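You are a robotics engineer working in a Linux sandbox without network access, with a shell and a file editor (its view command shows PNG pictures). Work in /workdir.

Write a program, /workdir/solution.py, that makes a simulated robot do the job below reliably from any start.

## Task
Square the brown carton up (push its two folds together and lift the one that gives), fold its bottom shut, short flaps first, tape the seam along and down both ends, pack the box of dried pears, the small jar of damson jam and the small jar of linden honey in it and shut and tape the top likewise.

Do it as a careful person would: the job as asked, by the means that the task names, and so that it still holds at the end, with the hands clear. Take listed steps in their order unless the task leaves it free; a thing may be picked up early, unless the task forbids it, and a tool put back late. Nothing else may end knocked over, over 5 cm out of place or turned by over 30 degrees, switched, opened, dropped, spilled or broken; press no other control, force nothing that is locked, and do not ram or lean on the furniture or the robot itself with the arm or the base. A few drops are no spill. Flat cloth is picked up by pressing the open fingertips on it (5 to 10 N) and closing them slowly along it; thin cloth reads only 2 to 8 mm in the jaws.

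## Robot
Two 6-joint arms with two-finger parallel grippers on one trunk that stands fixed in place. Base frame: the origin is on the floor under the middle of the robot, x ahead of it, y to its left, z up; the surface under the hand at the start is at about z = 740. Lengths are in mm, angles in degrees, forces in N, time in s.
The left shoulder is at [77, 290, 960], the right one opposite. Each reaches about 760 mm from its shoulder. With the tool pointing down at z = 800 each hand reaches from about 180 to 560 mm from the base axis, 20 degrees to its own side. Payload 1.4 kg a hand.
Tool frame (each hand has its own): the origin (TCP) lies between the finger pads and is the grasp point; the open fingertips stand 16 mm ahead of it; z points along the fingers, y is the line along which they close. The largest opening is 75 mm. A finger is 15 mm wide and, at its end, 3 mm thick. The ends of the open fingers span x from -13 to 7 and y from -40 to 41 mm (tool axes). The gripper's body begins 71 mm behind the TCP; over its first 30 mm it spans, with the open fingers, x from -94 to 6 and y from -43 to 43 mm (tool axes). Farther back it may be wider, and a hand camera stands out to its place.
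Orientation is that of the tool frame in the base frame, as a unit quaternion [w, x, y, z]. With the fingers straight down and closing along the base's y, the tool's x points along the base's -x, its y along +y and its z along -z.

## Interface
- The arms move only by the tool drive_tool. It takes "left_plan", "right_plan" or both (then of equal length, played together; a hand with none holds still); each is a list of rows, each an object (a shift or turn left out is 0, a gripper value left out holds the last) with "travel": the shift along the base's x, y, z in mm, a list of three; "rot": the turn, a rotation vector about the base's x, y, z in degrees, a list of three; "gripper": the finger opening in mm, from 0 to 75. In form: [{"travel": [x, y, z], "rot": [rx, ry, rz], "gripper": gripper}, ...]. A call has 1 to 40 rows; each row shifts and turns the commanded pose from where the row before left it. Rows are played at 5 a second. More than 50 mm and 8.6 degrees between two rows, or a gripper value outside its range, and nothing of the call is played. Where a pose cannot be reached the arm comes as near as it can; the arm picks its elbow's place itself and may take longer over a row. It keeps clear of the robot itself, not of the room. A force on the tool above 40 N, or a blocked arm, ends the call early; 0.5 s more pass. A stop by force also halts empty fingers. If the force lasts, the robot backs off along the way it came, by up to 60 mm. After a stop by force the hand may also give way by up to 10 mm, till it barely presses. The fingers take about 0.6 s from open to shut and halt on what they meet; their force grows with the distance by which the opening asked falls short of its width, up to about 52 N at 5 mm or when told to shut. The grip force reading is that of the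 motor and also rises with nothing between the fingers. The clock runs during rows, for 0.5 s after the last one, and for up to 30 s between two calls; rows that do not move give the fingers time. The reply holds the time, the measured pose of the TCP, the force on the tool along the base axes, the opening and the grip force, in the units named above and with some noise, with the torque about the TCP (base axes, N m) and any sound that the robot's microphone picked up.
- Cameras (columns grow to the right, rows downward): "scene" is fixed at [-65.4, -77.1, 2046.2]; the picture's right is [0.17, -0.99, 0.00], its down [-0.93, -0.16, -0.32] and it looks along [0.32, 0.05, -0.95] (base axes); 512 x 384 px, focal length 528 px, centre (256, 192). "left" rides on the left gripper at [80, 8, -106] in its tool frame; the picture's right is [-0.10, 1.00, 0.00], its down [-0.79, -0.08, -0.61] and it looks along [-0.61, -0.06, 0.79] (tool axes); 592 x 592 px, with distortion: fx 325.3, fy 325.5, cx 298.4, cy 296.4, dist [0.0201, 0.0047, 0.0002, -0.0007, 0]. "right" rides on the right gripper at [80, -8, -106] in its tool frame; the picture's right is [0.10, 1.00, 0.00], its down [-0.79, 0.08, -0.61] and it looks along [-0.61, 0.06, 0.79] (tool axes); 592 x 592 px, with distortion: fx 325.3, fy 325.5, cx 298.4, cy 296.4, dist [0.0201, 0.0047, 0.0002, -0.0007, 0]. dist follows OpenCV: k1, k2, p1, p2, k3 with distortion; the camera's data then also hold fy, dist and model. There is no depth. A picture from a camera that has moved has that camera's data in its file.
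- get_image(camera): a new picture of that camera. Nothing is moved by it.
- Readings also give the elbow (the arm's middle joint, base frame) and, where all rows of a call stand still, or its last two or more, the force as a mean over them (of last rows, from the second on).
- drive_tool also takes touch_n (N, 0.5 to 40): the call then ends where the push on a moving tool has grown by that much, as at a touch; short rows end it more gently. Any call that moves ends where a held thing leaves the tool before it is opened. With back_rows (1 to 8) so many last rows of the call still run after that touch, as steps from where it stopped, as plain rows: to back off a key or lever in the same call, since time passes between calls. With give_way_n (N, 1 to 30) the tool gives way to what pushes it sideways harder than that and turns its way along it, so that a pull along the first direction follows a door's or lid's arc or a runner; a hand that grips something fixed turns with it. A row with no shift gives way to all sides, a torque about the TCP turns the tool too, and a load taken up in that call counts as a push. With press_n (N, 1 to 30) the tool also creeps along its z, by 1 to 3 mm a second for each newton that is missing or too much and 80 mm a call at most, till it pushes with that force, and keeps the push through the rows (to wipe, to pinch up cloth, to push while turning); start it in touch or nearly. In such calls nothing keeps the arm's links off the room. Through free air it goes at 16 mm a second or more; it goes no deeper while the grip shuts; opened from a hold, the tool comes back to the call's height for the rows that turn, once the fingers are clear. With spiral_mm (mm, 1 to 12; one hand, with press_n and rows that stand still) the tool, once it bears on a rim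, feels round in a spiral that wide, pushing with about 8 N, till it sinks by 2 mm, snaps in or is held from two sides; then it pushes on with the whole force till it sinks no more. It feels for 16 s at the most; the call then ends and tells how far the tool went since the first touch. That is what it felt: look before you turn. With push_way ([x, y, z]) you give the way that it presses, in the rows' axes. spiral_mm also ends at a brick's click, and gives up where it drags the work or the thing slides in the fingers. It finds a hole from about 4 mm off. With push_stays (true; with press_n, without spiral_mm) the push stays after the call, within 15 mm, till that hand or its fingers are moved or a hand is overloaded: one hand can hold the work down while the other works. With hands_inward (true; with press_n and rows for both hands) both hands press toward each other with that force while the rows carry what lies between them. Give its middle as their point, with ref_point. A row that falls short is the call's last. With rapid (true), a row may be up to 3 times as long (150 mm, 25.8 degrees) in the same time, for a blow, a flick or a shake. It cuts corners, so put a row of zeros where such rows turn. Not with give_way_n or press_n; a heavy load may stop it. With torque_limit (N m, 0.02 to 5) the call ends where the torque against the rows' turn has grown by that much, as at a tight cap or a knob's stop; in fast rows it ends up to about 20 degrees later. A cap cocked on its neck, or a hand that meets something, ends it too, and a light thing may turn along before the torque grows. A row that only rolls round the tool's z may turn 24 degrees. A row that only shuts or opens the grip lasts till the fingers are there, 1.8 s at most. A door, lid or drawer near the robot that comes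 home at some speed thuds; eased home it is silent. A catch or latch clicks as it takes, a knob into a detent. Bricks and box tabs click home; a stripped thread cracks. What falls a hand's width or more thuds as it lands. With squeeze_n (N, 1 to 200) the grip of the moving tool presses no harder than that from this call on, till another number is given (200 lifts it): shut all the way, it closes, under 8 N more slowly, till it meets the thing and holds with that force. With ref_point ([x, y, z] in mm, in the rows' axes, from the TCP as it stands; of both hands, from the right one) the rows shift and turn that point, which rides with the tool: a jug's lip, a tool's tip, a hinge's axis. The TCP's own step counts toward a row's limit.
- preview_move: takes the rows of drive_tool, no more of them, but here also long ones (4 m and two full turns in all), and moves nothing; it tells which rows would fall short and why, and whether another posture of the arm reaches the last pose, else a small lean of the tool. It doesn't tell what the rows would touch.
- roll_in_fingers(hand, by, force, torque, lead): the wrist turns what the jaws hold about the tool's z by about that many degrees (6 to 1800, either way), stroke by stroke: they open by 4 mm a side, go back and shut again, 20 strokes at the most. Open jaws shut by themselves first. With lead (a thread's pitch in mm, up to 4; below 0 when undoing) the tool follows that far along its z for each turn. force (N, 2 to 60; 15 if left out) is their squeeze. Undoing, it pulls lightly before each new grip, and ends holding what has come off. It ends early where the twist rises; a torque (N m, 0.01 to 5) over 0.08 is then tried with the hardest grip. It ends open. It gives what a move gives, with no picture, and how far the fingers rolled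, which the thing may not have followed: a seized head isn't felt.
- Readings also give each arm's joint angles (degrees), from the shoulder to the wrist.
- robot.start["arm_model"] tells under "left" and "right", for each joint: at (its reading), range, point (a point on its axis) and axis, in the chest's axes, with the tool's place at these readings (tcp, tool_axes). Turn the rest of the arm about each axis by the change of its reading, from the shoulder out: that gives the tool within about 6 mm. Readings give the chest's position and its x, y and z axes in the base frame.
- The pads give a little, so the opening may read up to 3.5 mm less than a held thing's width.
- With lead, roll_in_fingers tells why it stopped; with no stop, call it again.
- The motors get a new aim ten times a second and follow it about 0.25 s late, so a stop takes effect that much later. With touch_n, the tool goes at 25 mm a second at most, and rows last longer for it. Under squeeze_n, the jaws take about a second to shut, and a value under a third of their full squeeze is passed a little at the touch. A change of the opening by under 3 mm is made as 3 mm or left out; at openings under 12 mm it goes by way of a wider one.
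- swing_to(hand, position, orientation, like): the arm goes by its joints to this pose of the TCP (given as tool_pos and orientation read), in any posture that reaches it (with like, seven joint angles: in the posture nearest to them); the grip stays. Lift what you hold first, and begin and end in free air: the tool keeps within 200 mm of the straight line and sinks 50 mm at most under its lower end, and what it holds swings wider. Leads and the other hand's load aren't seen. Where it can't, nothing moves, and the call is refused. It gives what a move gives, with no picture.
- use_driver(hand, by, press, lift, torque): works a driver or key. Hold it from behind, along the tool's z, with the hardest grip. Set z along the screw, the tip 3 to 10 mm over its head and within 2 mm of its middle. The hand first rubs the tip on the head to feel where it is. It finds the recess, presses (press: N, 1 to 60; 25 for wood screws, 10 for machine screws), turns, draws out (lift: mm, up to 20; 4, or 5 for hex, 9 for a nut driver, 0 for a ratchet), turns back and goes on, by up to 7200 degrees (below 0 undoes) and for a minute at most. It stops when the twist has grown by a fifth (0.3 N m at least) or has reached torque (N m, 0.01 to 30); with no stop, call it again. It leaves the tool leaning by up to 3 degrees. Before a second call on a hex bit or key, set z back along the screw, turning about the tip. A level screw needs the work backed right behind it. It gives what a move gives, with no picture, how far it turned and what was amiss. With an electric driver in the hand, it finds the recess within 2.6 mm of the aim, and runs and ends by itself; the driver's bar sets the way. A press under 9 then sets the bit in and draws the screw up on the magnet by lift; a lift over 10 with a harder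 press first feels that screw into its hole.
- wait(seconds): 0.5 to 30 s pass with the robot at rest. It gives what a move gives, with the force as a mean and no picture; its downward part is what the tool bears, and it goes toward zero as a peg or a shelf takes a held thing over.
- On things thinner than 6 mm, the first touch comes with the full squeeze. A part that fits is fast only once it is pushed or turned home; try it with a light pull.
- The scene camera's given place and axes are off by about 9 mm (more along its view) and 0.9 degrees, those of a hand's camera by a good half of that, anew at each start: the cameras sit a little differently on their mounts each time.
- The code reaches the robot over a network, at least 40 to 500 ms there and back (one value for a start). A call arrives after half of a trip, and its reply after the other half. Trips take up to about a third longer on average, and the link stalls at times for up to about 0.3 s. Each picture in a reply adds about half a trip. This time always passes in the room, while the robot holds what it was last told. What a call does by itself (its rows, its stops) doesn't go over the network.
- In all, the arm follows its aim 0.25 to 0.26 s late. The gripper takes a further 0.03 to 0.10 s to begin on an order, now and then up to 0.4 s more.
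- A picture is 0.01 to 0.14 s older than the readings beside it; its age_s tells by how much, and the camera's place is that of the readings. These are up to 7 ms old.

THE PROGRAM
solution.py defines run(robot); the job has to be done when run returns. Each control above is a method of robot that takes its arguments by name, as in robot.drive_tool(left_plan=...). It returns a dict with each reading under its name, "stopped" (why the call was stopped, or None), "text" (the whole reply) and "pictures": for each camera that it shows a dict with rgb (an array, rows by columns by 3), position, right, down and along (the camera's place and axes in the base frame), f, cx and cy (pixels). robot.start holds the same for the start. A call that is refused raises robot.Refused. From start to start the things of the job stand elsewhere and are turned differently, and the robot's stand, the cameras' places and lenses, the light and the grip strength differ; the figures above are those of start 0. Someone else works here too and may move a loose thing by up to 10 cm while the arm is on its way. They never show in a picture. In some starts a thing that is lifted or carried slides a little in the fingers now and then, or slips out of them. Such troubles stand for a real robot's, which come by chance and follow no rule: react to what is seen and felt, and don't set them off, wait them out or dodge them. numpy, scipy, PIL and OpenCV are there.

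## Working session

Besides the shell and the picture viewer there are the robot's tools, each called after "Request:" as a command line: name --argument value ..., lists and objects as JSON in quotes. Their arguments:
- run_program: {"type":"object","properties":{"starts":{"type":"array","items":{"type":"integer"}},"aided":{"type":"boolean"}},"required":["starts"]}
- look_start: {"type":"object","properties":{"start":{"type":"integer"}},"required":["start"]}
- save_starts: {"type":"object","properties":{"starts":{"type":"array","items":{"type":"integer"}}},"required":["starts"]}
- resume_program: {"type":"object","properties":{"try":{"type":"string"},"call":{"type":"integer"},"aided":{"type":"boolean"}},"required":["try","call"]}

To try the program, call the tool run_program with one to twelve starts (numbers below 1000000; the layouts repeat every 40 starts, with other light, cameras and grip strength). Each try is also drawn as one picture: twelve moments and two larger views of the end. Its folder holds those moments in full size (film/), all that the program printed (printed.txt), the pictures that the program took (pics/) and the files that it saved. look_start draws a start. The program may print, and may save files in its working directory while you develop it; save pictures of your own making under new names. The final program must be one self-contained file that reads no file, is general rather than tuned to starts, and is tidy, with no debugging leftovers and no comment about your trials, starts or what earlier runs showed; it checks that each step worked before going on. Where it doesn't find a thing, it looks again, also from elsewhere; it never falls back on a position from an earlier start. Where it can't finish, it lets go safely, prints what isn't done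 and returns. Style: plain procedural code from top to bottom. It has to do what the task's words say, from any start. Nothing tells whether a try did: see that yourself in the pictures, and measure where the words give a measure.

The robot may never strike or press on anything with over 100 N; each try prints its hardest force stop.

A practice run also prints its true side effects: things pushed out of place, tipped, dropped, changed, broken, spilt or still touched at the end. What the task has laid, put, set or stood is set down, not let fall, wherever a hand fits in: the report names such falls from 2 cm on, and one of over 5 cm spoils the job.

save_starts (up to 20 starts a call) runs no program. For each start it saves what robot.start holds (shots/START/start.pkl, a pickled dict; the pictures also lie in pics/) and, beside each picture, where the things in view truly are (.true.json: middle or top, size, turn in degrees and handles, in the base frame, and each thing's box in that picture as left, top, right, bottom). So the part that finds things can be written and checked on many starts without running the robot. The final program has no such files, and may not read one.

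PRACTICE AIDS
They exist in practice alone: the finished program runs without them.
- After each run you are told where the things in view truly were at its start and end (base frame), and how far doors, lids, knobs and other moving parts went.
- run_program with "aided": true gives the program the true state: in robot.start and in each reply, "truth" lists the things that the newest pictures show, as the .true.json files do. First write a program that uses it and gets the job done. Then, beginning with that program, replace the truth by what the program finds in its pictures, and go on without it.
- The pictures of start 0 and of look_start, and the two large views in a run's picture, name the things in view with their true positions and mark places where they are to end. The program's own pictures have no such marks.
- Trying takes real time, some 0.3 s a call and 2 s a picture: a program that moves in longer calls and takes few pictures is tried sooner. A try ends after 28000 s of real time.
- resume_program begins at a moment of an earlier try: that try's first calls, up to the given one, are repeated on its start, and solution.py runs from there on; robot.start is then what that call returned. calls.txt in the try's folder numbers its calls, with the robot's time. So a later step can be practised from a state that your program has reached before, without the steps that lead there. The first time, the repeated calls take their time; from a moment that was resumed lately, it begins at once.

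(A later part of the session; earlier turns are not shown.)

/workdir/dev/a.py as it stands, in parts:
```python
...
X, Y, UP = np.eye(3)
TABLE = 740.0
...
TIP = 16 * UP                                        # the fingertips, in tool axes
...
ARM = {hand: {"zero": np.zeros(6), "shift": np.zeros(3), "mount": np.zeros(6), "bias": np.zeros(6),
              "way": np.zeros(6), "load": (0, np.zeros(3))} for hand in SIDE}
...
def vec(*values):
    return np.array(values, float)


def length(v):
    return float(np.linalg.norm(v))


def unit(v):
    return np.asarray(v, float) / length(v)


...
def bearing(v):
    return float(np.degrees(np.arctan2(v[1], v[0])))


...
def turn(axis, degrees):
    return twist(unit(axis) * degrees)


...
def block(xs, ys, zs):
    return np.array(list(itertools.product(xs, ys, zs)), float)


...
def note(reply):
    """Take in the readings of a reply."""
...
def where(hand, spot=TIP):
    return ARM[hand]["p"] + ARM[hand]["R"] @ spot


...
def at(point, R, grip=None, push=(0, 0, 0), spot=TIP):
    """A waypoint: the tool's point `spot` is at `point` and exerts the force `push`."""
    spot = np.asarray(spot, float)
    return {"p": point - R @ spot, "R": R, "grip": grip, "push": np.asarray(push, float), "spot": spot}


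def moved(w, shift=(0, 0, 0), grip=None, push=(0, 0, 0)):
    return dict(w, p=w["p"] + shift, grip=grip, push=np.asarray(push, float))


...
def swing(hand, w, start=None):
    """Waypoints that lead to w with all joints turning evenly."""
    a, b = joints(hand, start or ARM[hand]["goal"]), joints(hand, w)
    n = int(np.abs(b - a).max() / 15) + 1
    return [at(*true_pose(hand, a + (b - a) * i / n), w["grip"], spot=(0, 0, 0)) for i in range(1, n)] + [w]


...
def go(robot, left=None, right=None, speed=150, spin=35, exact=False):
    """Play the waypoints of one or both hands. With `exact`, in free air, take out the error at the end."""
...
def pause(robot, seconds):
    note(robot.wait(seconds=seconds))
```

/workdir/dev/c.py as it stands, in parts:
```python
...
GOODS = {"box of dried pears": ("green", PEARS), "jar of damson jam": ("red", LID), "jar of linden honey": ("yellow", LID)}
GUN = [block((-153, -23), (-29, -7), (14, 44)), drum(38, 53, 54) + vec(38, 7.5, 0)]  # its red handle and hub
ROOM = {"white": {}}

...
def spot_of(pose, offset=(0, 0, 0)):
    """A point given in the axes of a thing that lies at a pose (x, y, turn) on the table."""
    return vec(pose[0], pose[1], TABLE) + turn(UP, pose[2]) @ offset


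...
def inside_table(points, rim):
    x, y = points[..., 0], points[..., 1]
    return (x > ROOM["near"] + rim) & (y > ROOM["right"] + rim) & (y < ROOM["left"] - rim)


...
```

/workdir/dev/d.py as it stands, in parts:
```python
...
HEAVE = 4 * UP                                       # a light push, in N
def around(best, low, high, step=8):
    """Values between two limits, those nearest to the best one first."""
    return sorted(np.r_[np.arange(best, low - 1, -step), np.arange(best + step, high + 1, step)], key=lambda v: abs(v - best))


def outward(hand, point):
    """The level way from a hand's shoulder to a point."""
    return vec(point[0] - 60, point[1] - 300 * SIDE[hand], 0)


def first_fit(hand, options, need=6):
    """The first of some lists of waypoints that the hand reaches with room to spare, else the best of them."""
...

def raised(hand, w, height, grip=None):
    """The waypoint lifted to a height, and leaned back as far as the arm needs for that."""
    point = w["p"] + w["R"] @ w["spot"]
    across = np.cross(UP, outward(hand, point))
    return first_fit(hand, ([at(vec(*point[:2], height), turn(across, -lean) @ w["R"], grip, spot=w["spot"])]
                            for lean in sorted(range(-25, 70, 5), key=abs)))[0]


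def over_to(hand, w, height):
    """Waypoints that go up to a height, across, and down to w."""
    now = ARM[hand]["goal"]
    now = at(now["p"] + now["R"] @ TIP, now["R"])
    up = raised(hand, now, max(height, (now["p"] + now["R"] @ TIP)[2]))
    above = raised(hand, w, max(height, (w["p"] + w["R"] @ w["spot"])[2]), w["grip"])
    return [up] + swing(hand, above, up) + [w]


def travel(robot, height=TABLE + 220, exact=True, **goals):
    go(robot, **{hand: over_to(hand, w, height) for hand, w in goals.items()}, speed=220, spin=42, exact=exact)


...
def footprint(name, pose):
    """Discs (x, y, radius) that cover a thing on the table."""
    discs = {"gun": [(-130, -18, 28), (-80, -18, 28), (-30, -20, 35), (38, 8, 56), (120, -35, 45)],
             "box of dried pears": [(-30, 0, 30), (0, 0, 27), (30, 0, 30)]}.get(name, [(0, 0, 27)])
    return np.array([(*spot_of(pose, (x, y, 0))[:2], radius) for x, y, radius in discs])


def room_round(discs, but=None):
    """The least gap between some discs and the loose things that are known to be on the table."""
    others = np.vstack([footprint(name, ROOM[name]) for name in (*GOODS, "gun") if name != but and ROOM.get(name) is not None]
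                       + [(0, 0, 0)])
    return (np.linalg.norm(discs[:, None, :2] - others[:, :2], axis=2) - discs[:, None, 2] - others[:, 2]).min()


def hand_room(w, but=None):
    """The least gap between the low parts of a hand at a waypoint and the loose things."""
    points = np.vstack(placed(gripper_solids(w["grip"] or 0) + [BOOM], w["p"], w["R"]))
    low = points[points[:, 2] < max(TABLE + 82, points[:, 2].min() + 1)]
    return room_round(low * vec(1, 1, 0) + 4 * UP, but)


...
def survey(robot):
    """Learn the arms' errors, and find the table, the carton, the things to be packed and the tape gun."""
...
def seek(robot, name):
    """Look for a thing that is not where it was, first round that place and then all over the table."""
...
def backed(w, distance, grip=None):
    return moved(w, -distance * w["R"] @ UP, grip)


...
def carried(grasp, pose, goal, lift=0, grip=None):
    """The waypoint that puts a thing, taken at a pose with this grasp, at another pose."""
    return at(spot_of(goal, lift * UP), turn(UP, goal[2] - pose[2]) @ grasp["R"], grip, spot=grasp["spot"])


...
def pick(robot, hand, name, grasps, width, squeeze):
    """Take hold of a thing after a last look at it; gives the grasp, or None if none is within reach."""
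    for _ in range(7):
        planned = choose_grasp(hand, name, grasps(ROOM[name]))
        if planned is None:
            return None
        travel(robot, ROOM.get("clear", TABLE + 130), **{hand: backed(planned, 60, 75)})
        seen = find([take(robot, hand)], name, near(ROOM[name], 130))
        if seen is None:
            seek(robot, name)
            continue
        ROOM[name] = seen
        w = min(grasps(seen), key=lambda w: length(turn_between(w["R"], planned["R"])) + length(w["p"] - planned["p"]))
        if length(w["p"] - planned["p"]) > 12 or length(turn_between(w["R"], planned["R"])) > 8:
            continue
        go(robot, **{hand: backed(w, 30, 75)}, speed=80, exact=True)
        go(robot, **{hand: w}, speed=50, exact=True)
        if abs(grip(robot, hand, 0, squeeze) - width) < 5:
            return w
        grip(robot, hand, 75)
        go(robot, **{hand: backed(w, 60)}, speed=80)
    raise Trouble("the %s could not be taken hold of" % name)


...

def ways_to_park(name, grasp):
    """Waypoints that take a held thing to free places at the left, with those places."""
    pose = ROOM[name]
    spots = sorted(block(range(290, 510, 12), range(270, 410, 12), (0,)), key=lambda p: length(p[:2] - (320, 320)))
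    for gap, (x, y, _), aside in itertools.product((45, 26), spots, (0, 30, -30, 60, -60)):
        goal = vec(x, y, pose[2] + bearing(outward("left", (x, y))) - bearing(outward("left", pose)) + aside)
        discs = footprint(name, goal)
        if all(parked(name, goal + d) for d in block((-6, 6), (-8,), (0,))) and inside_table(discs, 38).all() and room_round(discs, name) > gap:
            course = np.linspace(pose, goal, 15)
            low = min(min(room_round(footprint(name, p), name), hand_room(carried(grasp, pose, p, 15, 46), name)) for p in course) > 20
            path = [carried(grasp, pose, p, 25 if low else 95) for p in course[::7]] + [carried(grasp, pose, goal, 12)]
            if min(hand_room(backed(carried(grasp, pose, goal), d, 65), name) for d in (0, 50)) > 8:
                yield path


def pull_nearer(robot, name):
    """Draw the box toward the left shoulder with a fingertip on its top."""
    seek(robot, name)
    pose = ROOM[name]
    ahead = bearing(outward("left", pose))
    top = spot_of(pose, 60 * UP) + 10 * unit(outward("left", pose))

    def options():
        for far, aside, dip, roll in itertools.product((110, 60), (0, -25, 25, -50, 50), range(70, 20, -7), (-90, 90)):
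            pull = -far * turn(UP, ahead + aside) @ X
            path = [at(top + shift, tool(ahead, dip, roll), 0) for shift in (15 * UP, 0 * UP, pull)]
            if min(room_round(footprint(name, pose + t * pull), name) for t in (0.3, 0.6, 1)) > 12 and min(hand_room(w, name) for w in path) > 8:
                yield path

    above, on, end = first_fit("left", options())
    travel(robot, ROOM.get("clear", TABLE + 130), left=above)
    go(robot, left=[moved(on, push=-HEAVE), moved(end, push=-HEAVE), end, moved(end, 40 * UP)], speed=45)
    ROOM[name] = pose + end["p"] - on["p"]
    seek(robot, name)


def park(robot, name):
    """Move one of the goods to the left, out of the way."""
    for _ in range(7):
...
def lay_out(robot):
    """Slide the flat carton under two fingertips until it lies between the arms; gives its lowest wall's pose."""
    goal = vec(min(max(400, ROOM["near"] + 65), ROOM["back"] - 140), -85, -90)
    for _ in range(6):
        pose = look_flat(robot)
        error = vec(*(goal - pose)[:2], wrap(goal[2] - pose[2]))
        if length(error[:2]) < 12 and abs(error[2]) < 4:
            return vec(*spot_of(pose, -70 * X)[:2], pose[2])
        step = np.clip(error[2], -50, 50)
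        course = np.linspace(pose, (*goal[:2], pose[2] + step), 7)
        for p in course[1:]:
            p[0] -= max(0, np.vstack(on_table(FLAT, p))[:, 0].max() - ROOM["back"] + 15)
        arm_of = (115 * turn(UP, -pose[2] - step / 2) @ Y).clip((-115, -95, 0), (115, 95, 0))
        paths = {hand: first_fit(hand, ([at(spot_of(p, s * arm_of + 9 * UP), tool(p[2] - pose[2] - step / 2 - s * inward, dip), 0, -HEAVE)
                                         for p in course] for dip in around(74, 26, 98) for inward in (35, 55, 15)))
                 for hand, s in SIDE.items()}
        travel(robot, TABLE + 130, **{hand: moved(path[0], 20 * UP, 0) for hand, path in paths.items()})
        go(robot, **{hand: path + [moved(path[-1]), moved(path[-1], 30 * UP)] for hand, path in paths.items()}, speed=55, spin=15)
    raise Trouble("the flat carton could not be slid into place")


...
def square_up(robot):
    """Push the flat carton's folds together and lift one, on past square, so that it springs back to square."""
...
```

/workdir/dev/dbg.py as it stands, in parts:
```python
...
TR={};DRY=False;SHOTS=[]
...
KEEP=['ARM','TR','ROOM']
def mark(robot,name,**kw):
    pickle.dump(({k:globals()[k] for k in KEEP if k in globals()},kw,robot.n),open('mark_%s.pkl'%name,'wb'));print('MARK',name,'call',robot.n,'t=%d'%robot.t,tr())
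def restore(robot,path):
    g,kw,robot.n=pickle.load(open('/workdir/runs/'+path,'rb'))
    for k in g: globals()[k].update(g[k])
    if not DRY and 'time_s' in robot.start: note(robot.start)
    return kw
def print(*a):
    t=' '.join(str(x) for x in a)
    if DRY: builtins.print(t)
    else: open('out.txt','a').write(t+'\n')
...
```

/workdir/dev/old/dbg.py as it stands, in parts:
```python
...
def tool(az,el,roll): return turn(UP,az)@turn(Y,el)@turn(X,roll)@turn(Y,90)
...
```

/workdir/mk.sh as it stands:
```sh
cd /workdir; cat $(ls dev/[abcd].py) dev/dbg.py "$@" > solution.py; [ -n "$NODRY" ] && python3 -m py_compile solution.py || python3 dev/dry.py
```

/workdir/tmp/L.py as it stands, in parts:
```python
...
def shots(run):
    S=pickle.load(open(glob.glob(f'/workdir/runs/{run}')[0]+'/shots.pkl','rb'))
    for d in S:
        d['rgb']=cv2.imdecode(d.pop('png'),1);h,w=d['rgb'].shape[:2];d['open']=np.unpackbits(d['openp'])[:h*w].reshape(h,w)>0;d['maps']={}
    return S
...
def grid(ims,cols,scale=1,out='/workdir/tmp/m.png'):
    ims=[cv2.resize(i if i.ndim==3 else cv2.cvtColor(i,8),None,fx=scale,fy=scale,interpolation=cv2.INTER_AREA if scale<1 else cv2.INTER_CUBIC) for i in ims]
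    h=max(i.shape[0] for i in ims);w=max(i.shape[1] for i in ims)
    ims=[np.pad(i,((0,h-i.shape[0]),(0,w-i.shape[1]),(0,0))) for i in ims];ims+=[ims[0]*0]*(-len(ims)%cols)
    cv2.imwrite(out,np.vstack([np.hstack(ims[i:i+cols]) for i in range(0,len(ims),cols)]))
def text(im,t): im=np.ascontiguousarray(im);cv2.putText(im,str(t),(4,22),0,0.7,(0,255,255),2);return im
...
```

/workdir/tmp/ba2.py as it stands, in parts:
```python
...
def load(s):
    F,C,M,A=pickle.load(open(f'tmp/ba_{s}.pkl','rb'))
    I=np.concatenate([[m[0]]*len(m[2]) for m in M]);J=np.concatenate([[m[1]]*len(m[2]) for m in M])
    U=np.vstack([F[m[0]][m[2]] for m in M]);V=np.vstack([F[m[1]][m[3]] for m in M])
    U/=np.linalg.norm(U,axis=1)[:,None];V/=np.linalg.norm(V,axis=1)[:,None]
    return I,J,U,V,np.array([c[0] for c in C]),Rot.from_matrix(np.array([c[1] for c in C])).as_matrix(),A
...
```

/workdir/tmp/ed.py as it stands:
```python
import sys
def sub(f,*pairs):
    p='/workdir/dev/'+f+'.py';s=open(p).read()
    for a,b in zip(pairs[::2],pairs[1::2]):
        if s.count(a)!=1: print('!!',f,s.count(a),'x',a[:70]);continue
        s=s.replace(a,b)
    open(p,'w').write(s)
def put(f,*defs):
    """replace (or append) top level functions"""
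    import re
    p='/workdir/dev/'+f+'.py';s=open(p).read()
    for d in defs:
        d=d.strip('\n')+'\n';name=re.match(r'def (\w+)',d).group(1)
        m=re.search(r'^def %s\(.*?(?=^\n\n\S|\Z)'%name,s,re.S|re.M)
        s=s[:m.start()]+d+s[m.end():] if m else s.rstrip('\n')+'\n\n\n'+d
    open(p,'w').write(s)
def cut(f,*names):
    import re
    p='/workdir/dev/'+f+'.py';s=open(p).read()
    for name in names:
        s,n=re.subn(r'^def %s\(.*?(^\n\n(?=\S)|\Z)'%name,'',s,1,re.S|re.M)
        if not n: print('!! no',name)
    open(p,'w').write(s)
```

Request:
run_program --starts '[4,25]' --aided true

```text
start 4: the program ran to its end; ended at 212 s after 113 calls; force stops 0; side effects: parcel pears is still touched; picture: runs/047_start4/film.png
truly, at the start (base frame, mm): brown carton middle [523.0, -143.0, 742.0], turned -105.0 degrees; box of dried pears middle [673.0, 13.0, 770.0], turned -91.0 degrees; brown carton inside top [480.0, -131.0, 813.0], turned -105.0 degrees; small jar of damson jam middle [579.0, 44.0, 776.0], turned 55.0 degrees; small jar of linden honey middle [430.0, 24.0, 776.0], turned -134.0 degrees; brown carton back bottom flap middle [404.0, -256.0, 751.0], turned to 0.0 degrees (shut 90.0, open 0.0); brown carton front bottom flap middle [440.0, -121.0, 742.0], turned to 0.0 degrees (shut 90.0, open 0.0); brown carton left bottom flap middle [451.0, -93.0, 748.0], turned to 0.0 degrees (shut 90.0, open 0.0); brown carton right bottom flap middle [400.0, -286.0, 744.0], turned to -0.0 degrees (shut 90.0, open 0.0); brown carton back wall middle [487.0, -278.0, 751.0], turned to 178.0 degrees (shut 90.0, open 0.0); brown carton left wall middle [531.0, -114.0, 748.0], turned to 2.0 degrees (shut 90.0, open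 0.0); folded green t-shirt middle [527.0, 640.0, 771.0], turned -89.0 degrees; brown carton back top flap middle [571.0, -300.0, 751.0], turned to 0.0 degrees (shut 90.0, open 0.0); brown carton left top flap middle [611.0, -135.0, 748.0], turned to 0.0 degrees (shut 90.0, open 0.0); brown carton front top flap middle [607.0, -165.0, 742.0], turned to 0.0 degrees (shut 90.0, open 0.0); folded blue t-shirt middle [530.0, 645.0, 750.0], turned -91.0 degrees
truly, at the end (base frame, mm): brown carton middle [523.0, -143.0, 742.0], turned -105.0 degrees; box of dried pears middle [525.0, 70.0, 767.0], turned -110.0 degrees; brown carton inside top [480.0, -131.0, 813.0], turned -105.0 degrees; small jar of damson jam middle [484.0, 270.0, 776.0], turned 77.0 degrees; small jar of linden honey middle [389.0, 319.0, 776.0], turned -95.0 degrees; brown carton left bottom flap middle [451.0, -93.0, 748.0], turned to 0.0 degrees (shut 90.0, open 0.0); brown carton left wall middle [531.0, -114.0, 748.0], turned to 2.0 degrees (shut 90.0, open 0.0); brown carton front bottom flap middle [440.0, -121.0, 742.0], turned to 0.0 degrees (shut 90.0, open 0.0); brown carton left top flap middle [611.0, -135.0, 748.0], turned to 0.0 degrees (shut 90.0, open 0.0); brown carton front top flap middle [607.0, -165.0, 742.0], turned to 0.0 degrees (shut 90.0, open 0.0); brown carton right bottom flap middle [400.0, -286.0, 744.0], turned to -0.0 degrees (shut 90.0, open 0.0); brown carton back bottom flap middle [404.0, -256.0, 751.0], turned to 0.0 degrees (shut 90.0, open 0.0); brown carton right wall middle [480.0, -307.0, 744.0], turned to 2.0 degrees (shut 90.0, open 0.0); brown carton back wall middle [487.0, -278.0, 751.0], turned to 178.0 degrees (shut 90.0, open 0.0); brown carton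 back top flap middle [571.0, -300.0, 751.0], turned to 0.0 degrees (shut 90.0, open 0.0); carton leaflet middle [832.0, -159.0, 873.0], turned -93.0 degrees
truly, parts that move: brown carton back bottom flap turns from 90 (shut) to 0 (open) degrees: 0 at the start, 0 to 0 on the way, 0 at the end; brown carton front bottom flap turns from 90 (shut) to 0 (open) degrees: 0 at the start, 0 to 0 on the way, 0 at the end; brown carton left bottom flap turns from 90 (shut) to 0 (open) degrees: 0 at the start, 0 to 0 on the way, 0 at the end; brown carton right bottom flap turns from 90 (shut) to 0 (open) degrees: -0 at the start, -0 to -0 on the way, -0 at the end; brown carton back wall turns from 90 (shut) to 0 (open) degrees: 178 at the start, 178 to 178 on the way, 178 at the end; brown carton left wall turns from 90 (shut) to 0 (open) degrees: 2 at the start, 2 to 2 on the way, 2 at the end; brown carton back top flap turns from 90 (shut) to 0 (open) degrees: 0 at the start, 0 to 0 on the way, 0 at the end; brown carton left top flap turns from 90 (shut) to 0 (open) degrees: 0 at the start, 0 to 0 on the way, 0 at the end

start 25: the program ran to its end; ended at 146 s after 88 calls; force stops 0; side effects: none; picture: runs/047_start25/film.png
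truly, at the start (base frame, mm): brown carton middle [281.0, -49.0, 742.0], turned -80.0 degrees; box of dried pears middle [419.0, 227.0, 770.0], turned -57.0 degrees; brown carton inside top [237.0, -57.0, 813.0], turned -80.0 degrees; small jar of damson jam middle [308.0, 115.0, 776.0], turned 14.0 degrees; small jar of linden honey middle [267.0, 294.0, 776.0], turned -75.0 degrees; brown carton left wall middle [276.0, -20.0, 748.0], turned to 2.0 degrees (shut 90.0, open 0.0); brown carton left bottom flap middle [195.0, -34.0, 748.0], turned to 0.0 degrees (shut 90.0, open 0.0); brown carton front bottom flap middle [196.0, -64.0, 742.0], turned to 0.0 degrees (shut 90.0, open 0.0); brown carton left top flap middle [357.0, -5.0, 748.0], turned to 0.0 degrees (shut 90.0, open 0.0); brown carton front top flap middle [366.0, -34.0, 742.0], turned to 0.0 degrees (shut 90.0, open 0.0); brown carton back wall middle [305.0, -187.0, 751.0], turned to 178.0 degrees (shut 90.0, open 0.0); brown carton back bottom flap middle [220.0, -202.0, 751.0], turned to 0.0 degrees (shut 90.0, open 0.0); brown carton back top flap middle [391.0, -172.0, 751.0], turned to 0.0 degrees (shut 90.0, open 0.0); carton leaflet middle [642.0, -106.0, 873.0], turned -92.0 degrees; red tape gun middle [357.0, -406.0, 769.0], turned 22.0 degrees
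truly, at the end (base frame, mm): box of dried pears middle [485.0, 282.0, 770.0], turned 12.0 degrees; brown carton inside top [237.0, -57.0, 813.0], turned -80.0 degrees; small jar of damson jam middle [402.0, 364.0, 776.0], turned 63.0 degrees; small jar of linden honey middle [312.0, 314.0, 776.0], turned -71.0 degrees; red tape gun middle [357.0, -406.0, 769.0], turned 22.0 degrees; brown carton right wall middle [311.0, -217.0, 744.0], turned to 2.0 degrees (shut 90.0, open 0.0); brown carton back wall middle [305.0, -187.0, 751.0], turned to 178.0 degrees (shut 90.0, open 0.0); brown carton back bottom flap middle [220.0, -202.0, 751.0], turned to 0.0 degrees (shut 90.0, open 0.0); brown carton right top flap middle [392.0, -202.0, 744.0], turned to -0.0 degrees (shut 90.0, open 0.0); brown carton back top flap middle [391.0, -172.0, 751.0], turned to 0.0 degrees (shut 90.0, open 0.0); brown carton left top flap middle [357.0, -5.0, 748.0], turned to 0.0 degrees (shut 90.0, open 0.0); brown carton front top flap middle [366.0, -34.0, 742.0], turned to 0.0 degrees (shut 90.0, open 0.0); brown carton left wall middle [276.0, -20.0, 748.0], turned to 2.0 degrees (shut 90.0, open 0.0); brown carton front bottom flap middle [196.0, -64.0, 742.0], turned to 0.0 degrees (shut 90.0, open 0.0); brown carton left bottom flap middle [195.0, -34.0, 748.0], turned to 0.0 degrees (shut 90.0, open 0.0); carton leaflet middle [642.0, -106.0, 873.0], turned -92.0 degrees
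truly, parts that move: brown carton left wall turns from 90 (shut) to 0 (open) degrees: 2 at the start, 2 to 2 on the way, 2 at the end; brown carton left bottom flap turns from 90 (shut) to 0 (open) degrees: 0 at the start, 0 to 0 on the way, 0 at the end; brown carton front bottom flap turns from 90 (shut) to 0 (open) degrees: 0 at the start, 0 to 0 on the way, 0 at the end; brown carton left top flap turns from 90 (shut) to 0 (open) degrees: 0 at the start, 0 to 0 on the way, 0 at the end; brown carton front top flap turns from 90 (shut) to 0 (open) degrees: 0 at the start, 0 to 0 on the way, 0 at the end; brown carton back wall turns from 90 (shut) to 0 (open) degrees: 178 at the start, 178 to 178 on the way, 178 at the end; brown carton back bottom flap turns from 90 (shut) to 0 (open) degrees: 0 at the start, 0 to 0 on the way, 0 at the end; brown carton back top flap turns from 90 (shut) to 0 (open) degrees: 0 at the start, 0 to 0 on the way, 0 at the end
```

```bash
cd /workdir && cat > oo.sh <<'E'
# out.txt of all starts of the latest (or given) run
cd /workdir; n=${1:-$(ls runs | tail -1 | cut -c1-3)}; for d in runs/${n}_*; do echo "== $d"; cut -c1-${W:-230} $d/out.txt | tail -${T:-60}; done
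E
chmod +x oo.sh; ./oo.sh
```

```text
== runs/047_start25
left [ 0.   0.1 -0.1 -0.8  0.4  2.4] [-2.7  1.9  5.9] [ 4.4  1.5 -3.5 -0.2  0.2 -0. ]
right [ 0.   0.2  0.1 -3.   0.8 -0.9] [-10.9   3.3   9.3] [ 1.1 -5.  -2.5 -0.2  0.5  0.1]
{'near': 140, 'left': 500, 'right': -732, 'back': 527, 'work': 362}
err flat [-2.8 -2.1  2.2] gun [-3.   1.4  2. ] [-5.   2.2] [-2.6  0.4] [-3.  2.]
MARK s call 43 t=68 Kw178 lw2 rw2
55 jar of linden honey [310.6 317.8   0. ]
70 jar of damson jam [398.6 365.4   0. ]
88 box of dried pears [480.6 284.   12.4]
err flat [-2.8 -2.1  2.2] gun [-3.   1.4  2. ] [-4.4  2. ] [-3.4  1.4] [-1.4  3.8]
MARK p call 88 t=146 Kw178 lw2 rw2
run line 1127 main line 1148 square_up line 1027 lay_out line 992 look_flat line 981 look line 737 travel line 713 over_to line 708 raised line 699 first_fit line 691 Trouble('the right hand finds no way to its work')
END call 88 t=146 cpu=23
== runs/047_start4
left [ 0.2  0.1 -0.2  2.9  1.4  0.6] [13.2 -3.3  3.3] [-3.   1.5  0.8  0.1 -0.1 -0.1]
right [ 0.3 -0.1 -0.5 -2.7  4.7  1.6] [-11.4  15.7   4.3] [-2.7 -6.4  1.7  0.   0.1  0.2]
{'near': 340, 'left': 364, 'right': -800, 'back': 717, 'work': 455}
err flat [-0.2  1.9  1.2] gun [-5.4  2.4 -0.8] [-3.4 -1.4] [-2.4  0.6] [ 1.8 -2. ]
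MARK s call 43 t=71 C[523, -143, 742] y-105 t0 Kw178 lw2 rw2
59 jar of linden honey [392.6 317.4   0. ]
77 jar of damson jam [484.6 268.6   0. ]
run line 1127 main line 1146 park line 962 first_fit line 691 Trouble('the left hand finds no way to its work')
END call 113 t=211 cpu=25
```

```bash
cd /workdir && cat > tmp/t.py <<'E'
from L import *
S=shots('047_start4')
for v in S[20:]: print(v['n'],v['by'][-3:],v['truth']['box of dried pears']['centre'],v['truth']['box of dried pears']['yaw'],v['truth']['box of dried pears'].get('tilt'))
L=pickle.load(open(f'/workdir/runs/047_start4/log.pkl','rb'))
for n,name,r,A in L[-6:]:
    if 'time_s' in r: print(n,r['left_opening'],r['left_finger_force'],r['left_wrist_force'],A['left']['p'])
grid([text(v['rgb'][:,:,::-1],v['n']) for v in S[-6:]],3,0.6)
E
cd tmp; python3 t.py; ls ../runs/047_start4/film
```

```text
80 ['pull_nearer', 'seek', 'look'] [673.0, 13.0, 770.0] -91.0 0
88 ['pull_nearer', 'seek', 'look'] [608.0, 38.0, 762.0] -101.0 90
91 ['pull_nearer', 'seek', 'look'] [608.0, 38.0, 762.0] -101.0 90
99 ['pull_nearer', 'seek', 'look'] [518.0, 72.0, 762.0] -110.0 90
104 ['main', 'park', 'pick'] [518.0, 72.0, 762.0] -110.0 90
108 74.9 0.1 [-2.6, 0.2, 1.4] [513.9  75.4 819.5]
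109 74.8 0.1 [-0.8, 0.2, 2.8] [513.2  76.7 819.1]
110 74.9 0.0 [-3.2, 1.0, 3.8] [514.5  74.9 796.1]
111 75.0 0.1 [-5.1, 1.9, 6.2] [517.4  73.8 794.1]
112 75.0 0.2 [-0.2, 0.3, 6.3] [518.5  74.2 792.9]
113 41.2 7.9 [-2.5, 1.2, 8.4] [518.6  73.3 793.3]
00_0s.png
01_11s.png
02_31s.png
03_47s.png
04_71s.png
05_85s.png
06_107s.png
07_119s.png
08_143s.png
09_162s.png
10_193s.png
11_212s.png
```

View /workdir/runs/047_start4/film.png

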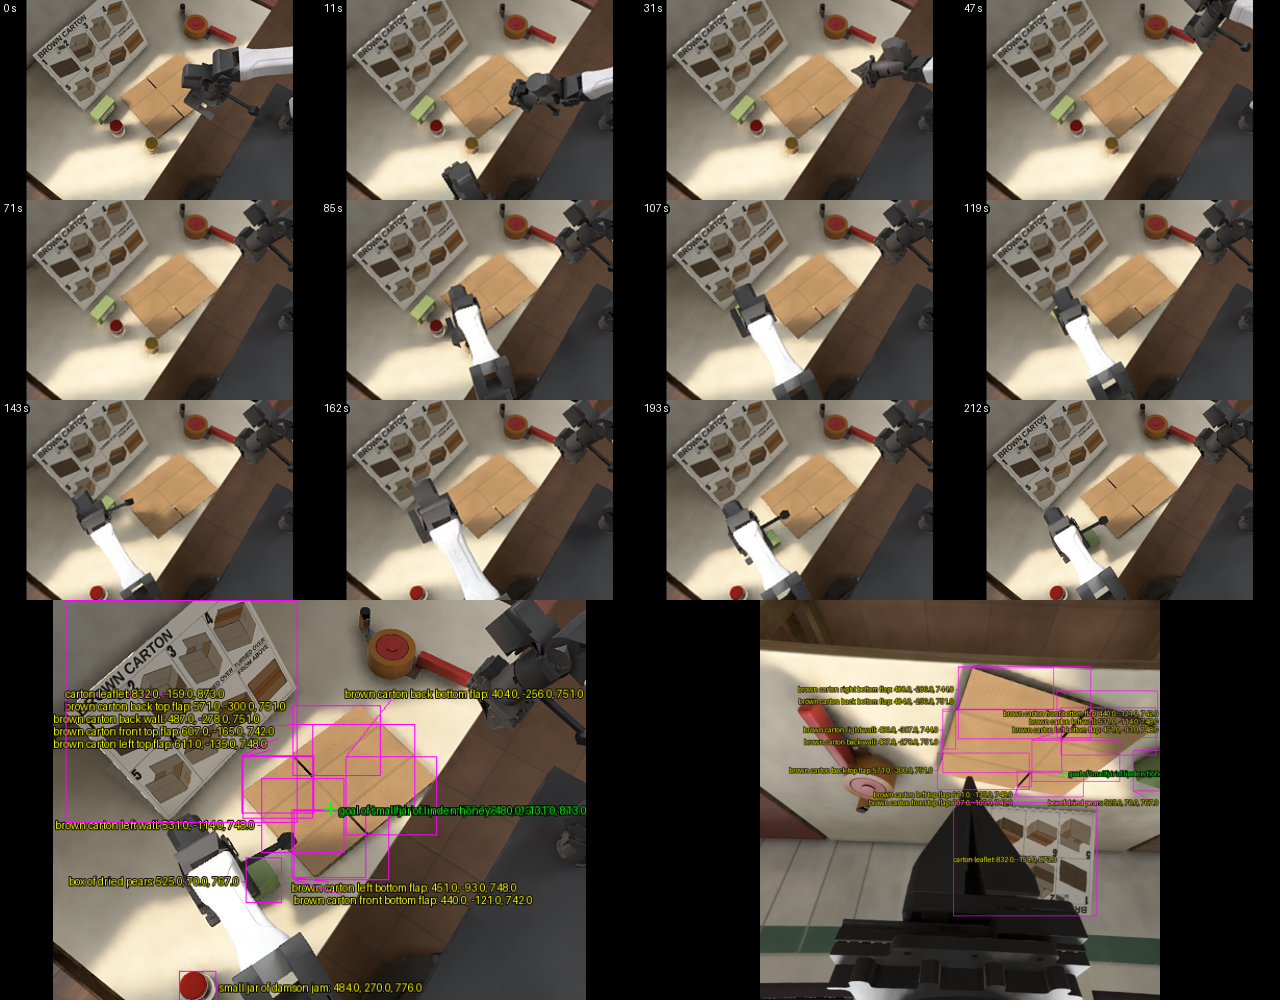

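```bash
cd /workdir && cat > tmp/e.py <<'E'
from ed import *
put('d','''
def raised(hand, w, height, grip=None):
    """The waypoint with the fingertips at a height at least, and leaned as far as the arm needs for that."""
    tip = w["p"] + w["R"] @ TIP
    across = np.cross(UP, outward(hand, tip))
    return first_fit(hand, ([at(vec(*tip[:2], max(height, tip[2])), turn(across, -lean) @ w["R"], grip)]
                            for lean in around(0, -25, 70, 5)))[0]
''','''
def over_to(hand, w, height):
    """Waypoints that go up to a height, across, and down to w."""
    up = raised(hand, ARM[hand]["goal"], height)
    return [up] + swing(hand, raised(hand, w, height, w["grip"]), up) + [w]
''','''
def pull_nearer(robot, name):
    """Draw the box nearer with a fingertip on its top, mostly along its length so that it does not tip."""
    seek(robot, name)
    pose = ROOM[name]
    ahead = outward("left", pose)
    along, across = (-np.sign(way @ ahead) * way for way in turn(UP, pose[2]).T[:2])

    def options():
        for end, far, aside in itertools.product((along, -along), (100, 60), (40, 20)):
            pull = far * (end * np.cos(np.radians(aside)) + across * np.sin(np.radians(aside)))
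            top = spot_of(pose, 60 * UP) + 12 * end - 17 * across
            if pull @ unit(ahead) < -20 and min(room_round(footprint(name, pose + t * pull), name) for t in (0.3, 0.6, 1)) > 12:
                paths = ([at(top + shift, tool(bearing(ahead), dip, roll), 0) for shift in (15 * UP, 0 * UP, pull)]
                         for dip in range(70, 20, -7) for roll in (-90, 90))
                yield from (path for path in paths if min(hand_room(w, name) for w in path) > 8)

    above, on, end = first_fit("left", options())
    travel(robot, ROOM["clear"], left=above)
    go(robot, left=[moved(on, push=-HEAVE), moved(end, push=-HEAVE), end, moved(end, 40 * UP)], speed=45)
    ROOM[name] = pose + end["p"] - on["p"]
    seek(robot, name)
''','''
def parked(name, pose, spare=0):
    """Whether a thing is out of the way of the work, and near enough to be taken from straight above."""
    discs = footprint(name, pose)
    return ((discs[:, 1] - discs[:, 2]).min() > 205 + spare and abs(length(outward("left", pose)) - 345) < 115 - spare
            and room_round(discs, name) > 14 + spare)
''','''
def ways_to_park(name, grasp):
    """Waypoints that take a held thing to free places at the left."""
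    pose = ROOM[name]
    spots = sorted(block(range(290, 520, 8), range(240, 410, 8), (0,)), key=lambda p: length(p[:2] - (300, 400)))
    gaps = (45, 24) if ROOM["near"] < 250 else (24,)
    for gap, (x, y, _), aside in itertools.product(gaps, spots, (0, 30, -30, 60, -60)):
        goal = vec(x, y, pose[2] + bearing(outward("left", (x, y))) - bearing(outward("left", pose)) + aside)
        discs = footprint(name, goal)
        if inside_table(discs, 32).all() and room_round(discs, name) > gap and parked(name, goal, 9):
            course = np.linspace(pose, goal, 15)
            low = min(min(room_round(footprint(name, p), name), hand_room(carried(grasp, pose, p, 15, 46), name)) for p in course) > 20
            path = [carried(grasp, pose, p, 25 if low else 95) for p in course[::7]] + [carried(grasp, pose, goal, 12)]
            if min(hand_room(backed(carried(grasp, pose, goal), d, 65), name) for d in (0, 50)) > 8:
                yield path
''')
sub('d','ROOM.get("clear", TABLE + 130)','ROOM["clear"]','ROOM["back"] - 140), -85, -90)','ROOM["back"] - 140), -105, -90)')
sub('c','ROOM = {"white": {}}','ROOM = {"white": {}, "clear": TABLE + 130}')
E
cd tmp && python3 e.py; cd ..; cat > dev/x.py <<'E'
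def cmp():
    tp=lambda n:vec(*TR[n]['centre'][:2],TR[n]['yaw'])
    c=tp('brown carton');c[:2]=spot_of(c,70*X)[:2]
    print('err flat',ROOM['flat']-c,'gun',ROOM['gun']-tp('red tape gun'),*[(ROOM[n]-tp(n if 'box' in n else 'small '+n))[:2] for n in GOODS])
def main(robot):
    if DRY: return
    at_=resumed(robot)
    if not at_:
        survey(robot)
        print({k:round(ROOM[k]) for k in('near','left','right','back','work')});cmp();mark(robot,'s')
    for name in sorted(GOODS,key=lambda n:length(outward('left',ROOM[n]))): park(robot,name);print(robot.n,name,ROOM[name])
    cmp();mark(robot,'p')
    pose=square_up(robot);mark(robot,'q',pose=pose)
E
cat >> dev/dbg.py <<'E'
def resumed(robot):
    """find the mark that fits a resumed start"""
    import glob
    if robot.start.get('time_s',1)==0: return None
    for f in sorted(glob.glob('/workdir/runs/*/mark_*.pkl'),key=os.path.getmtime)[::-1]:
        g,kw,n=pickle.load(open(f,'rb'))
        if 'ROOM' in g and all(length(g['ARM'][h]['read'][0]-robot.start[h+'_tool_pos'])<0.45 for h in ARM) and abs(kw.get('t',robot.start['time_s'])-robot.start['time_s'])<3:
            kw=restore(robot,f[14:]);kw['name']=f.split('mark_')[1][:-4];print('resumed',f[14:]);return kw
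    raise Exception('no mark')
E
python3 - <<'E'
import sys;sys.path.insert(0,'tmp')
from ed import *
sub('dbg',"def mark(robot,name,**kw):\n","def mark(robot,name,**kw):\n    pause(robot,0.5);kw['t']=robot.t\n")
E
./mk.sh dev/x.py
```

```text
dry left [999. 999. 999. 999. 999. 999.] [-999. -999. -999. -999. -999. -999.] t=0
dry right [999. 999. 999. 999. 999. 999.] [-999. -999. -999. -999. -999. -999.] t=0
```

Request:
resume_program --try "047_start4" --call 43 --aided true

```text
start 4: the program ran to its end; ended at 265 s after 102 calls; force stops 1, the hardest at 40 N; side effects: parcel left bottom is still touched; parcel back bottom is still touched; picture: runs/048_start4/film.png
truly, at the start (base frame, mm): brown carton middle [523.0, -143.0, 742.0], turned -105.0 degrees; box of dried pears middle [673.0, 13.0, 770.0], turned -91.0 degrees; brown carton inside top [480.0, -131.0, 813.0], turned -105.0 degrees; small jar of damson jam middle [579.0, 44.0, 776.0], turned 55.0 degrees; small jar of linden honey middle [430.0, 24.0, 776.0], turned -134.0 degrees; brown carton back bottom flap middle [404.0, -256.0, 751.0], turned to 0.0 degrees (shut 90.0, open 0.0); brown carton front bottom flap middle [440.0, -121.0, 742.0], turned to 0.0 degrees (shut 90.0, open 0.0); brown carton left bottom flap middle [451.0, -93.0, 748.0], turned to 0.0 degrees (shut 90.0, open 0.0); brown carton right bottom flap middle [400.0, -286.0, 744.0], turned to -0.0 degrees (shut 90.0, open 0.0); brown carton back wall middle [487.0, -278.0, 751.0], turned to 178.0 degrees (shut 90.0, open 0.0); brown carton left wall middle [531.0, -114.0, 748.0], turned to 2.0 degrees (shut 90.0, open 0.0); folded green t-shirt middle [527.0, 640.0, 771.0], turned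 -89.0 degrees; brown carton back top flap middle [571.0, -300.0, 751.0], turned to 0.0 degrees (shut 90.0, open 0.0); brown carton left top flap middle [611.0, -135.0, 748.0], turned to 0.0 degrees (shut 90.0, open 0.0); brown carton front top flap middle [607.0, -165.0, 742.0], turned to 0.0 degrees (shut 90.0, open 0.0); folded blue t-shirt middle [530.0, 645.0, 750.0], turned -91.0 degrees
truly, at the end (base frame, mm): brown carton middle [432.0, -44.0, 743.0], turned -93.0 degrees; box of dried pears middle [469.0, 293.0, 770.0], turned -101.0 degrees; brown carton inside top [387.0, -42.0, 815.0], turned -93.0 degrees; small jar of damson jam middle [377.0, 249.0, 776.0], turned 72.0 degrees; brown carton left bottom flap middle [351.0, -9.0, 749.0], turned to 0.5 degrees (shut 90.0, open 0.0); brown carton right bottom flap middle [339.0, -208.0, 743.0], turned to -0.1 degrees (shut 90.0, open 0.0); brown carton back bottom flap middle [337.0, -178.0, 750.0], turned to 0.6 degrees (shut 90.0, open 0.0); brown carton front bottom flap middle [346.0, -38.0, 743.0], turned to -0.1 degrees (shut 90.0, open 0.0); brown carton right wall middle [422.0, -213.0, 743.0], turned to 2.0 degrees (shut 90.0, open 0.0); brown carton left wall middle [434.0, -14.0, 749.0], turned to 2.0 degrees (shut 90.0, open 0.0); brown carton back wall middle [424.0, -183.0, 750.0], turned to 178.0 degrees (shut 90.0, open 0.0); brown carton right top flap middle [504.0, -218.0, 743.0], turned to 0.0 degrees (shut 90.0, open 0.0); brown carton left top flap middle [516.0, -18.0, 749.0], turned to 0.0 degrees (shut 90.0, open 0.0); brown carton back top flap middle [510.0, -188.0, 750.0], turned to 0.0 degrees (shut 90.0, open 0.0); brown carton front top flap middle [518.0, -49.0, 743.0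], turned to 0.0 degrees (shut 90.0, open 0.0); red tape gun middle [554.0, -564.0, 769.0], turned 3.0 degrees
truly, parts that move: brown carton back bottom flap turns from 90 (shut) to 0 (open) degrees: 0 at the start, 0 to 0.6 on the way, 0.6 at the end; brown carton front bottom flap turns from 90 (shut) to 0 (open) degrees: 0 at the start, -0.1 to 0 on the way, -0.1 at the end; brown carton left bottom flap turns from 90 (shut) to 0 (open) degrees: 0 at the start, 0 to 0.5 on the way, 0.5 at the end; brown carton right bottom flap turns from 90 (shut) to 0 (open) degrees: -0 at the start, -0.1 to -0 on the way, -0.1 at the end; brown carton back wall turns from 90 (shut) to 0 (open) degrees: 178 at the start, 178 to 178 on the way, 178 at the end; brown carton left wall turns from 90 (shut) to 0 (open) degrees: 2 at the start, 2 to 2 on the way, 2 at the end; brown carton back top flap turns from 90 (shut) to 0 (open) degrees: 0 at the start, 0 to 0 on the way, 0 at the end; brown carton left top flap turns from 90 (shut) to 0 (open) degrees: 0 at the start, 0 to 0 on the way, 0 at the end
```

Request:
resume_program --try "047_start25" --call 88 --aided true

```text
start 25: the program ran to its end; ended at 146 s after 0 calls; force stops 0; side effects: none; picture: runs/049_start25/film.png
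truly, at the start (base frame, mm): brown carton middle [281.0, -49.0, 742.0], turned -80.0 degrees; box of dried pears middle [419.0, 227.0, 770.0], turned -57.0 degrees; brown carton inside top [237.0, -57.0, 813.0], turned -80.0 degrees; small jar of damson jam middle [308.0, 115.0, 776.0], turned 14.0 degrees; small jar of linden honey middle [267.0, 294.0, 776.0], turned -75.0 degrees; brown carton left wall middle [276.0, -20.0, 748.0], turned to 2.0 degrees (shut 90.0, open 0.0); brown carton left bottom flap middle [195.0, -34.0, 748.0], turned to 0.0 degrees (shut 90.0, open 0.0); brown carton front bottom flap middle [196.0, -64.0, 742.0], turned to 0.0 degrees (shut 90.0, open 0.0); brown carton left top flap middle [357.0, -5.0, 748.0], turned to 0.0 degrees (shut 90.0, open 0.0); brown carton front top flap middle [366.0, -34.0, 742.0], turned to 0.0 degrees (shut 90.0, open 0.0); brown carton back wall middle [305.0, -187.0, 751.0], turned to 178.0 degrees (shut 90.0, open 0.0); brown carton back bottom flap middle [220.0, -202.0, 751.0], turned to 0.0 degrees (shut 90.0, open 0.0); brown carton back top flap middle [391.0, -172.0, 751.0], turned to 0.0 degrees (shut 90.0, open 0.0); carton leaflet middle [642.0, -106.0, 873.0], turned -92.0 degrees; red tape gun middle [357.0, -406.0, 769.0], turned 22.0 degrees
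truly, at the end (base frame, mm): box of dried pears middle [485.0, 282.0, 770.0], turned 12.0 degrees; brown carton inside top [237.0, -57.0, 813.0], turned -80.0 degrees; small jar of damson jam middle [402.0, 364.0, 776.0], turned 63.0 degrees; small jar of linden honey middle [312.0, 314.0, 776.0], turned -71.0 degrees; red tape gun middle [357.0, -406.0, 769.0], turned 22.0 degrees; brown carton right wall middle [311.0, -217.0, 744.0], turned to 2.0 degrees (shut 90.0, open 0.0); brown carton back wall middle [305.0, -187.0, 751.0], turned to 178.0 degrees (shut 90.0, open 0.0); brown carton back bottom flap middle [220.0, -202.0, 751.0], turned to 0.0 degrees (shut 90.0, open 0.0); brown carton right top flap middle [392.0, -202.0, 744.0], turned to -0.0 degrees (shut 90.0, open 0.0); brown carton back top flap middle [391.0, -172.0, 751.0], turned to 0.0 degrees (shut 90.0, open 0.0); brown carton left top flap middle [357.0, -5.0, 748.0], turned to 0.0 degrees (shut 90.0, open 0.0); brown carton front top flap middle [366.0, -34.0, 742.0], turned to 0.0 degrees (shut 90.0, open 0.0); brown carton left wall middle [276.0, -20.0, 748.0], turned to 2.0 degrees (shut 90.0, open 0.0); brown carton front bottom flap middle [196.0, -64.0, 742.0], turned to 0.0 degrees (shut 90.0, open 0.0); brown carton left bottom flap middle [195.0, -34.0, 748.0], turned to 0.0 degrees (shut 90.0, open 0.0); carton leaflet middle [642.0, -106.0, 873.0], turned -92.0 degrees
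truly, parts that move: brown carton left wall turns from 90 (shut) to 0 (open) degrees: 2 at the start, 2 to 2 on the way, 2 at the end; brown carton left bottom flap turns from 90 (shut) to 0 (open) degrees: 0 at the start, 0 to 0 on the way, 0 at the end; brown carton front bottom flap turns from 90 (shut) to 0 (open) degrees: 0 at the start, 0 to 0 on the way, 0 at the end; brown carton left top flap turns from 90 (shut) to 0 (open) degrees: 0 at the start, 0 to 0 on the way, 0 at the end; brown carton front top flap turns from 90 (shut) to 0 (open) degrees: 0 at the start, 0 to 0 on the way, 0 at the end; brown carton back wall turns from 90 (shut) to 0 (open) degrees: 178 at the start, 178 to 178 on the way, 178 at the end; brown carton back bottom flap turns from 90 (shut) to 0 (open) degrees: 0 at the start, 0 to 0 on the way, 0 at the end; brown carton back top flap turns from 90 (shut) to 0 (open) degrees: 0 at the start, 0 to 0 on the way, 0 at the end
```

```bash
cd /workdir && ./oo.sh 048; ./oo.sh 049
```

```text
== runs/048_start4
resumed 047_start4/mark_s.pkl
62 jar of linden honey [380.6 326.8   0. ]
77 jar of damson jam [380.  246.6   0. ]
119 box of dried pears [467.2 294.6  78.2]
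err flat [-0.2  1.9  1.2] gun [-5.4  2.4 -0.8] [-1.8  1.6] [ 3.  -2.4] [ 3.6 -1.2]
MARK p call 120 t=212 Kw178 lw2
   ! 145 stops so far: 1, the hardest at 40 N | stopped in row 4 (right hand): the force on the tool passed its limit at 40 N (the readings are from after the stop); the commanded pose is now the measured one
run line 1129 main line 1156 square_up line 1028 lay_out line 1006 go line 280 play line 246 Trouble('a move was stopped (stopped in row 4 (right hand): the force on the tool passed its limit at 40 N (the readings are from after t
END call 145 t=264 cpu=5
== runs/049_start25
run line 1129 main line 1150 resumed line 1143 Exception('no mark')
END call 0 t=0 cpu=0
```

```bash
cd /workdir && cat > lg.py <<'E'
# lg.py run first last [hands]: compact log
import sys;sys.path.insert(0,'/workdir/tmp')
from L import *
L=pickle.load(open(sorted(glob.glob(f'/workdir/runs/{sys.argv[1]}*'))[0]+'/log.pkl','rb'))
for n,name,r,A in L:
    if int(sys.argv[2])<=n<=int(sys.argv[3]):
        o=[str(n)]
        if 'time_s' in r:
            o.append('t%d'%r['time_s']);ARM.update(A);note(r)
            for h in ARM:
                if len(sys.argv)>4 and h[0] not in sys.argv[4]: continue
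                a=ARM[h];g=a['goal'];f=lambda v:'('+','.join('%d'%round(x) for x in v)+')'
                o.append('%s %s e%s F%s g%d'%(h[0].upper(),f(where(h,g['spot'])),f(where(h,g['spot'])-g['p']-g['R']@g['spot']),f(a['force']),a['gap']))
        else: o.append('pic')
        for t in r.get('truth',[]):
            if t['name']=='brown carton': o.append('C%s %d t%s'%([int(x) for x in t['centre']],t['yaw'],t.get('tilt')))
        print(*o)
E
python3 lg.py 048 120 145; cat > tmp/t.py <<'E'
from L import *
grid([cv2.imread(f) for f in sorted(glob.glob('../runs/048*/film/*'))[-2:]],2,1.2)
E
cd tmp; python3 t.py
```

```text
120 t212 L (467,296,788) e(1,0,0) F(0,0,-1) g68 R (298,-340,980) e(-1,2,-3) F(0,0,0) g0
121 t216 L (299,337,984) e(-1,-3,4) F(1,0,2) g68 R (503,-213,735) e(-2,-4,-5) F(1,-1,2) g74
122 t217 L (299,337,984) e(-1,-3,4) F(1,-1,2) g68 R (503,-213,735) e(-2,-4,-5) F(0,-1,2) g74
123 pic
124 t223 L (513,-96,765) e(-8,-1,-4) F(-4,4,0) g0 R (490,-325,766) e(-3,-1,-3) F(1,0,1) g0
125 t225 L (521,-95,773) e(0,1,4) F(-4,2,0) g0 R (491,-325,766) e(-2,-1,-3) F(-2,1,-1) g0
126 t226 L (520,-93,770) e(-1,3,1) F(-3,2,0) g0 R (492,-325,766) e(-1,-1,-3) F(0,0,-1) g0
127 t227 L (519,-92,762) e(-2,4,-7) F(-3,3,0) g0 R (492,-325,766) e(0,-1,-3) F(0,0,-2) g0
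128 t233 L (392,9,769) e(1,0,-10) F(0,1,-2) g0 R (424,-225,780) e(5,-6,1) F(-1,-1,-2) g0
129 t237 L (301,338,983) e(1,-2,3) F(1,0,1) g0 R (509,-212,745) e(2,-2,5) F(4,0,1) g74
130 t238 L (300,337,982) e(0,-3,2) F(2,0,1) g0 R (510,-212,746) e(3,-2,6) F(1,1,1) g74
131 pic
132 t243 L (427,-15,762) e(-4,1,-7) F(0,1,1) g0 R (432,-245,771) e(1,1,2) F(0,1,1) g0
133 t244 L (428,-15,761) e(-3,1,-8) F(2,-1,-1) g0 R (432,-245,771) e(1,1,2) F(0,1,1) g0
134 t246 L (429,-15,760) e(-2,1,-9) F(4,-3,-1) g0 R (432,-245,771) e(1,1,2) F(0,0,2) g0
135 t247 L (429,-14,763) e(-2,2,-6) F(4,-4,-1) g0 R (432,-245,771) e(1,1,2) F(0,1,2) g0
136 t250 L (409,8,780) e(4,-2,1) F(-1,0,-3) g0 R (412,-224,781) e(7,-4,2) F(-1,-1,-2) g0
137 t253 L (433,-98,749) e(2,-7,9) F(2,-2,1) g75 R (450,-171,757) e(19,0,17) F(1,-2,2) g75
138 t254 L (433,-97,748) e(1,-6,8) F(2,-2,1) g75 R (449,-172,756) e(18,-1,16) F(0,-1,1) g75
139 pic C[431, -44, 742] -93 t0
140 pic C[431, -44, 742] -93 t0
141 t259 L (380,7,774) e(3,0,5) F(0,0,2) g0 R (365,-222,768) e(-1,0,-1) F(-1,0,1) g0 C[431, -44, 742] -93 t0
142 t260 L (380,7,772) e(3,-1,3) F(-3,3,1) g0 R (364,-222,768) e(-2,0,-1) F(0,1,2) g0 C[431, -44, 742] -93 t0
143 t261 L (380,7,772) e(3,0,3) F(-1,2,0) g0 R (364,-222,768) e(-2,0,-1) F(-1,1,2) g0 C[431, -44, 742] -93 t0
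144 t263 L (380,7,772) e(2,-1,3) F(-2,2,1) g0 R (364,-222,768) e(-2,0,-1) F(-1,0,1) g0 C[431, -44, 742] -93 t0
145 t264 L (372,12,752) e(-27,3,-27) F(0,1,0) g0 R (361,-222,754) e(-49,-2,-25) F(-1,0,2) g0 C[432, -44, 743] -93 t1
```

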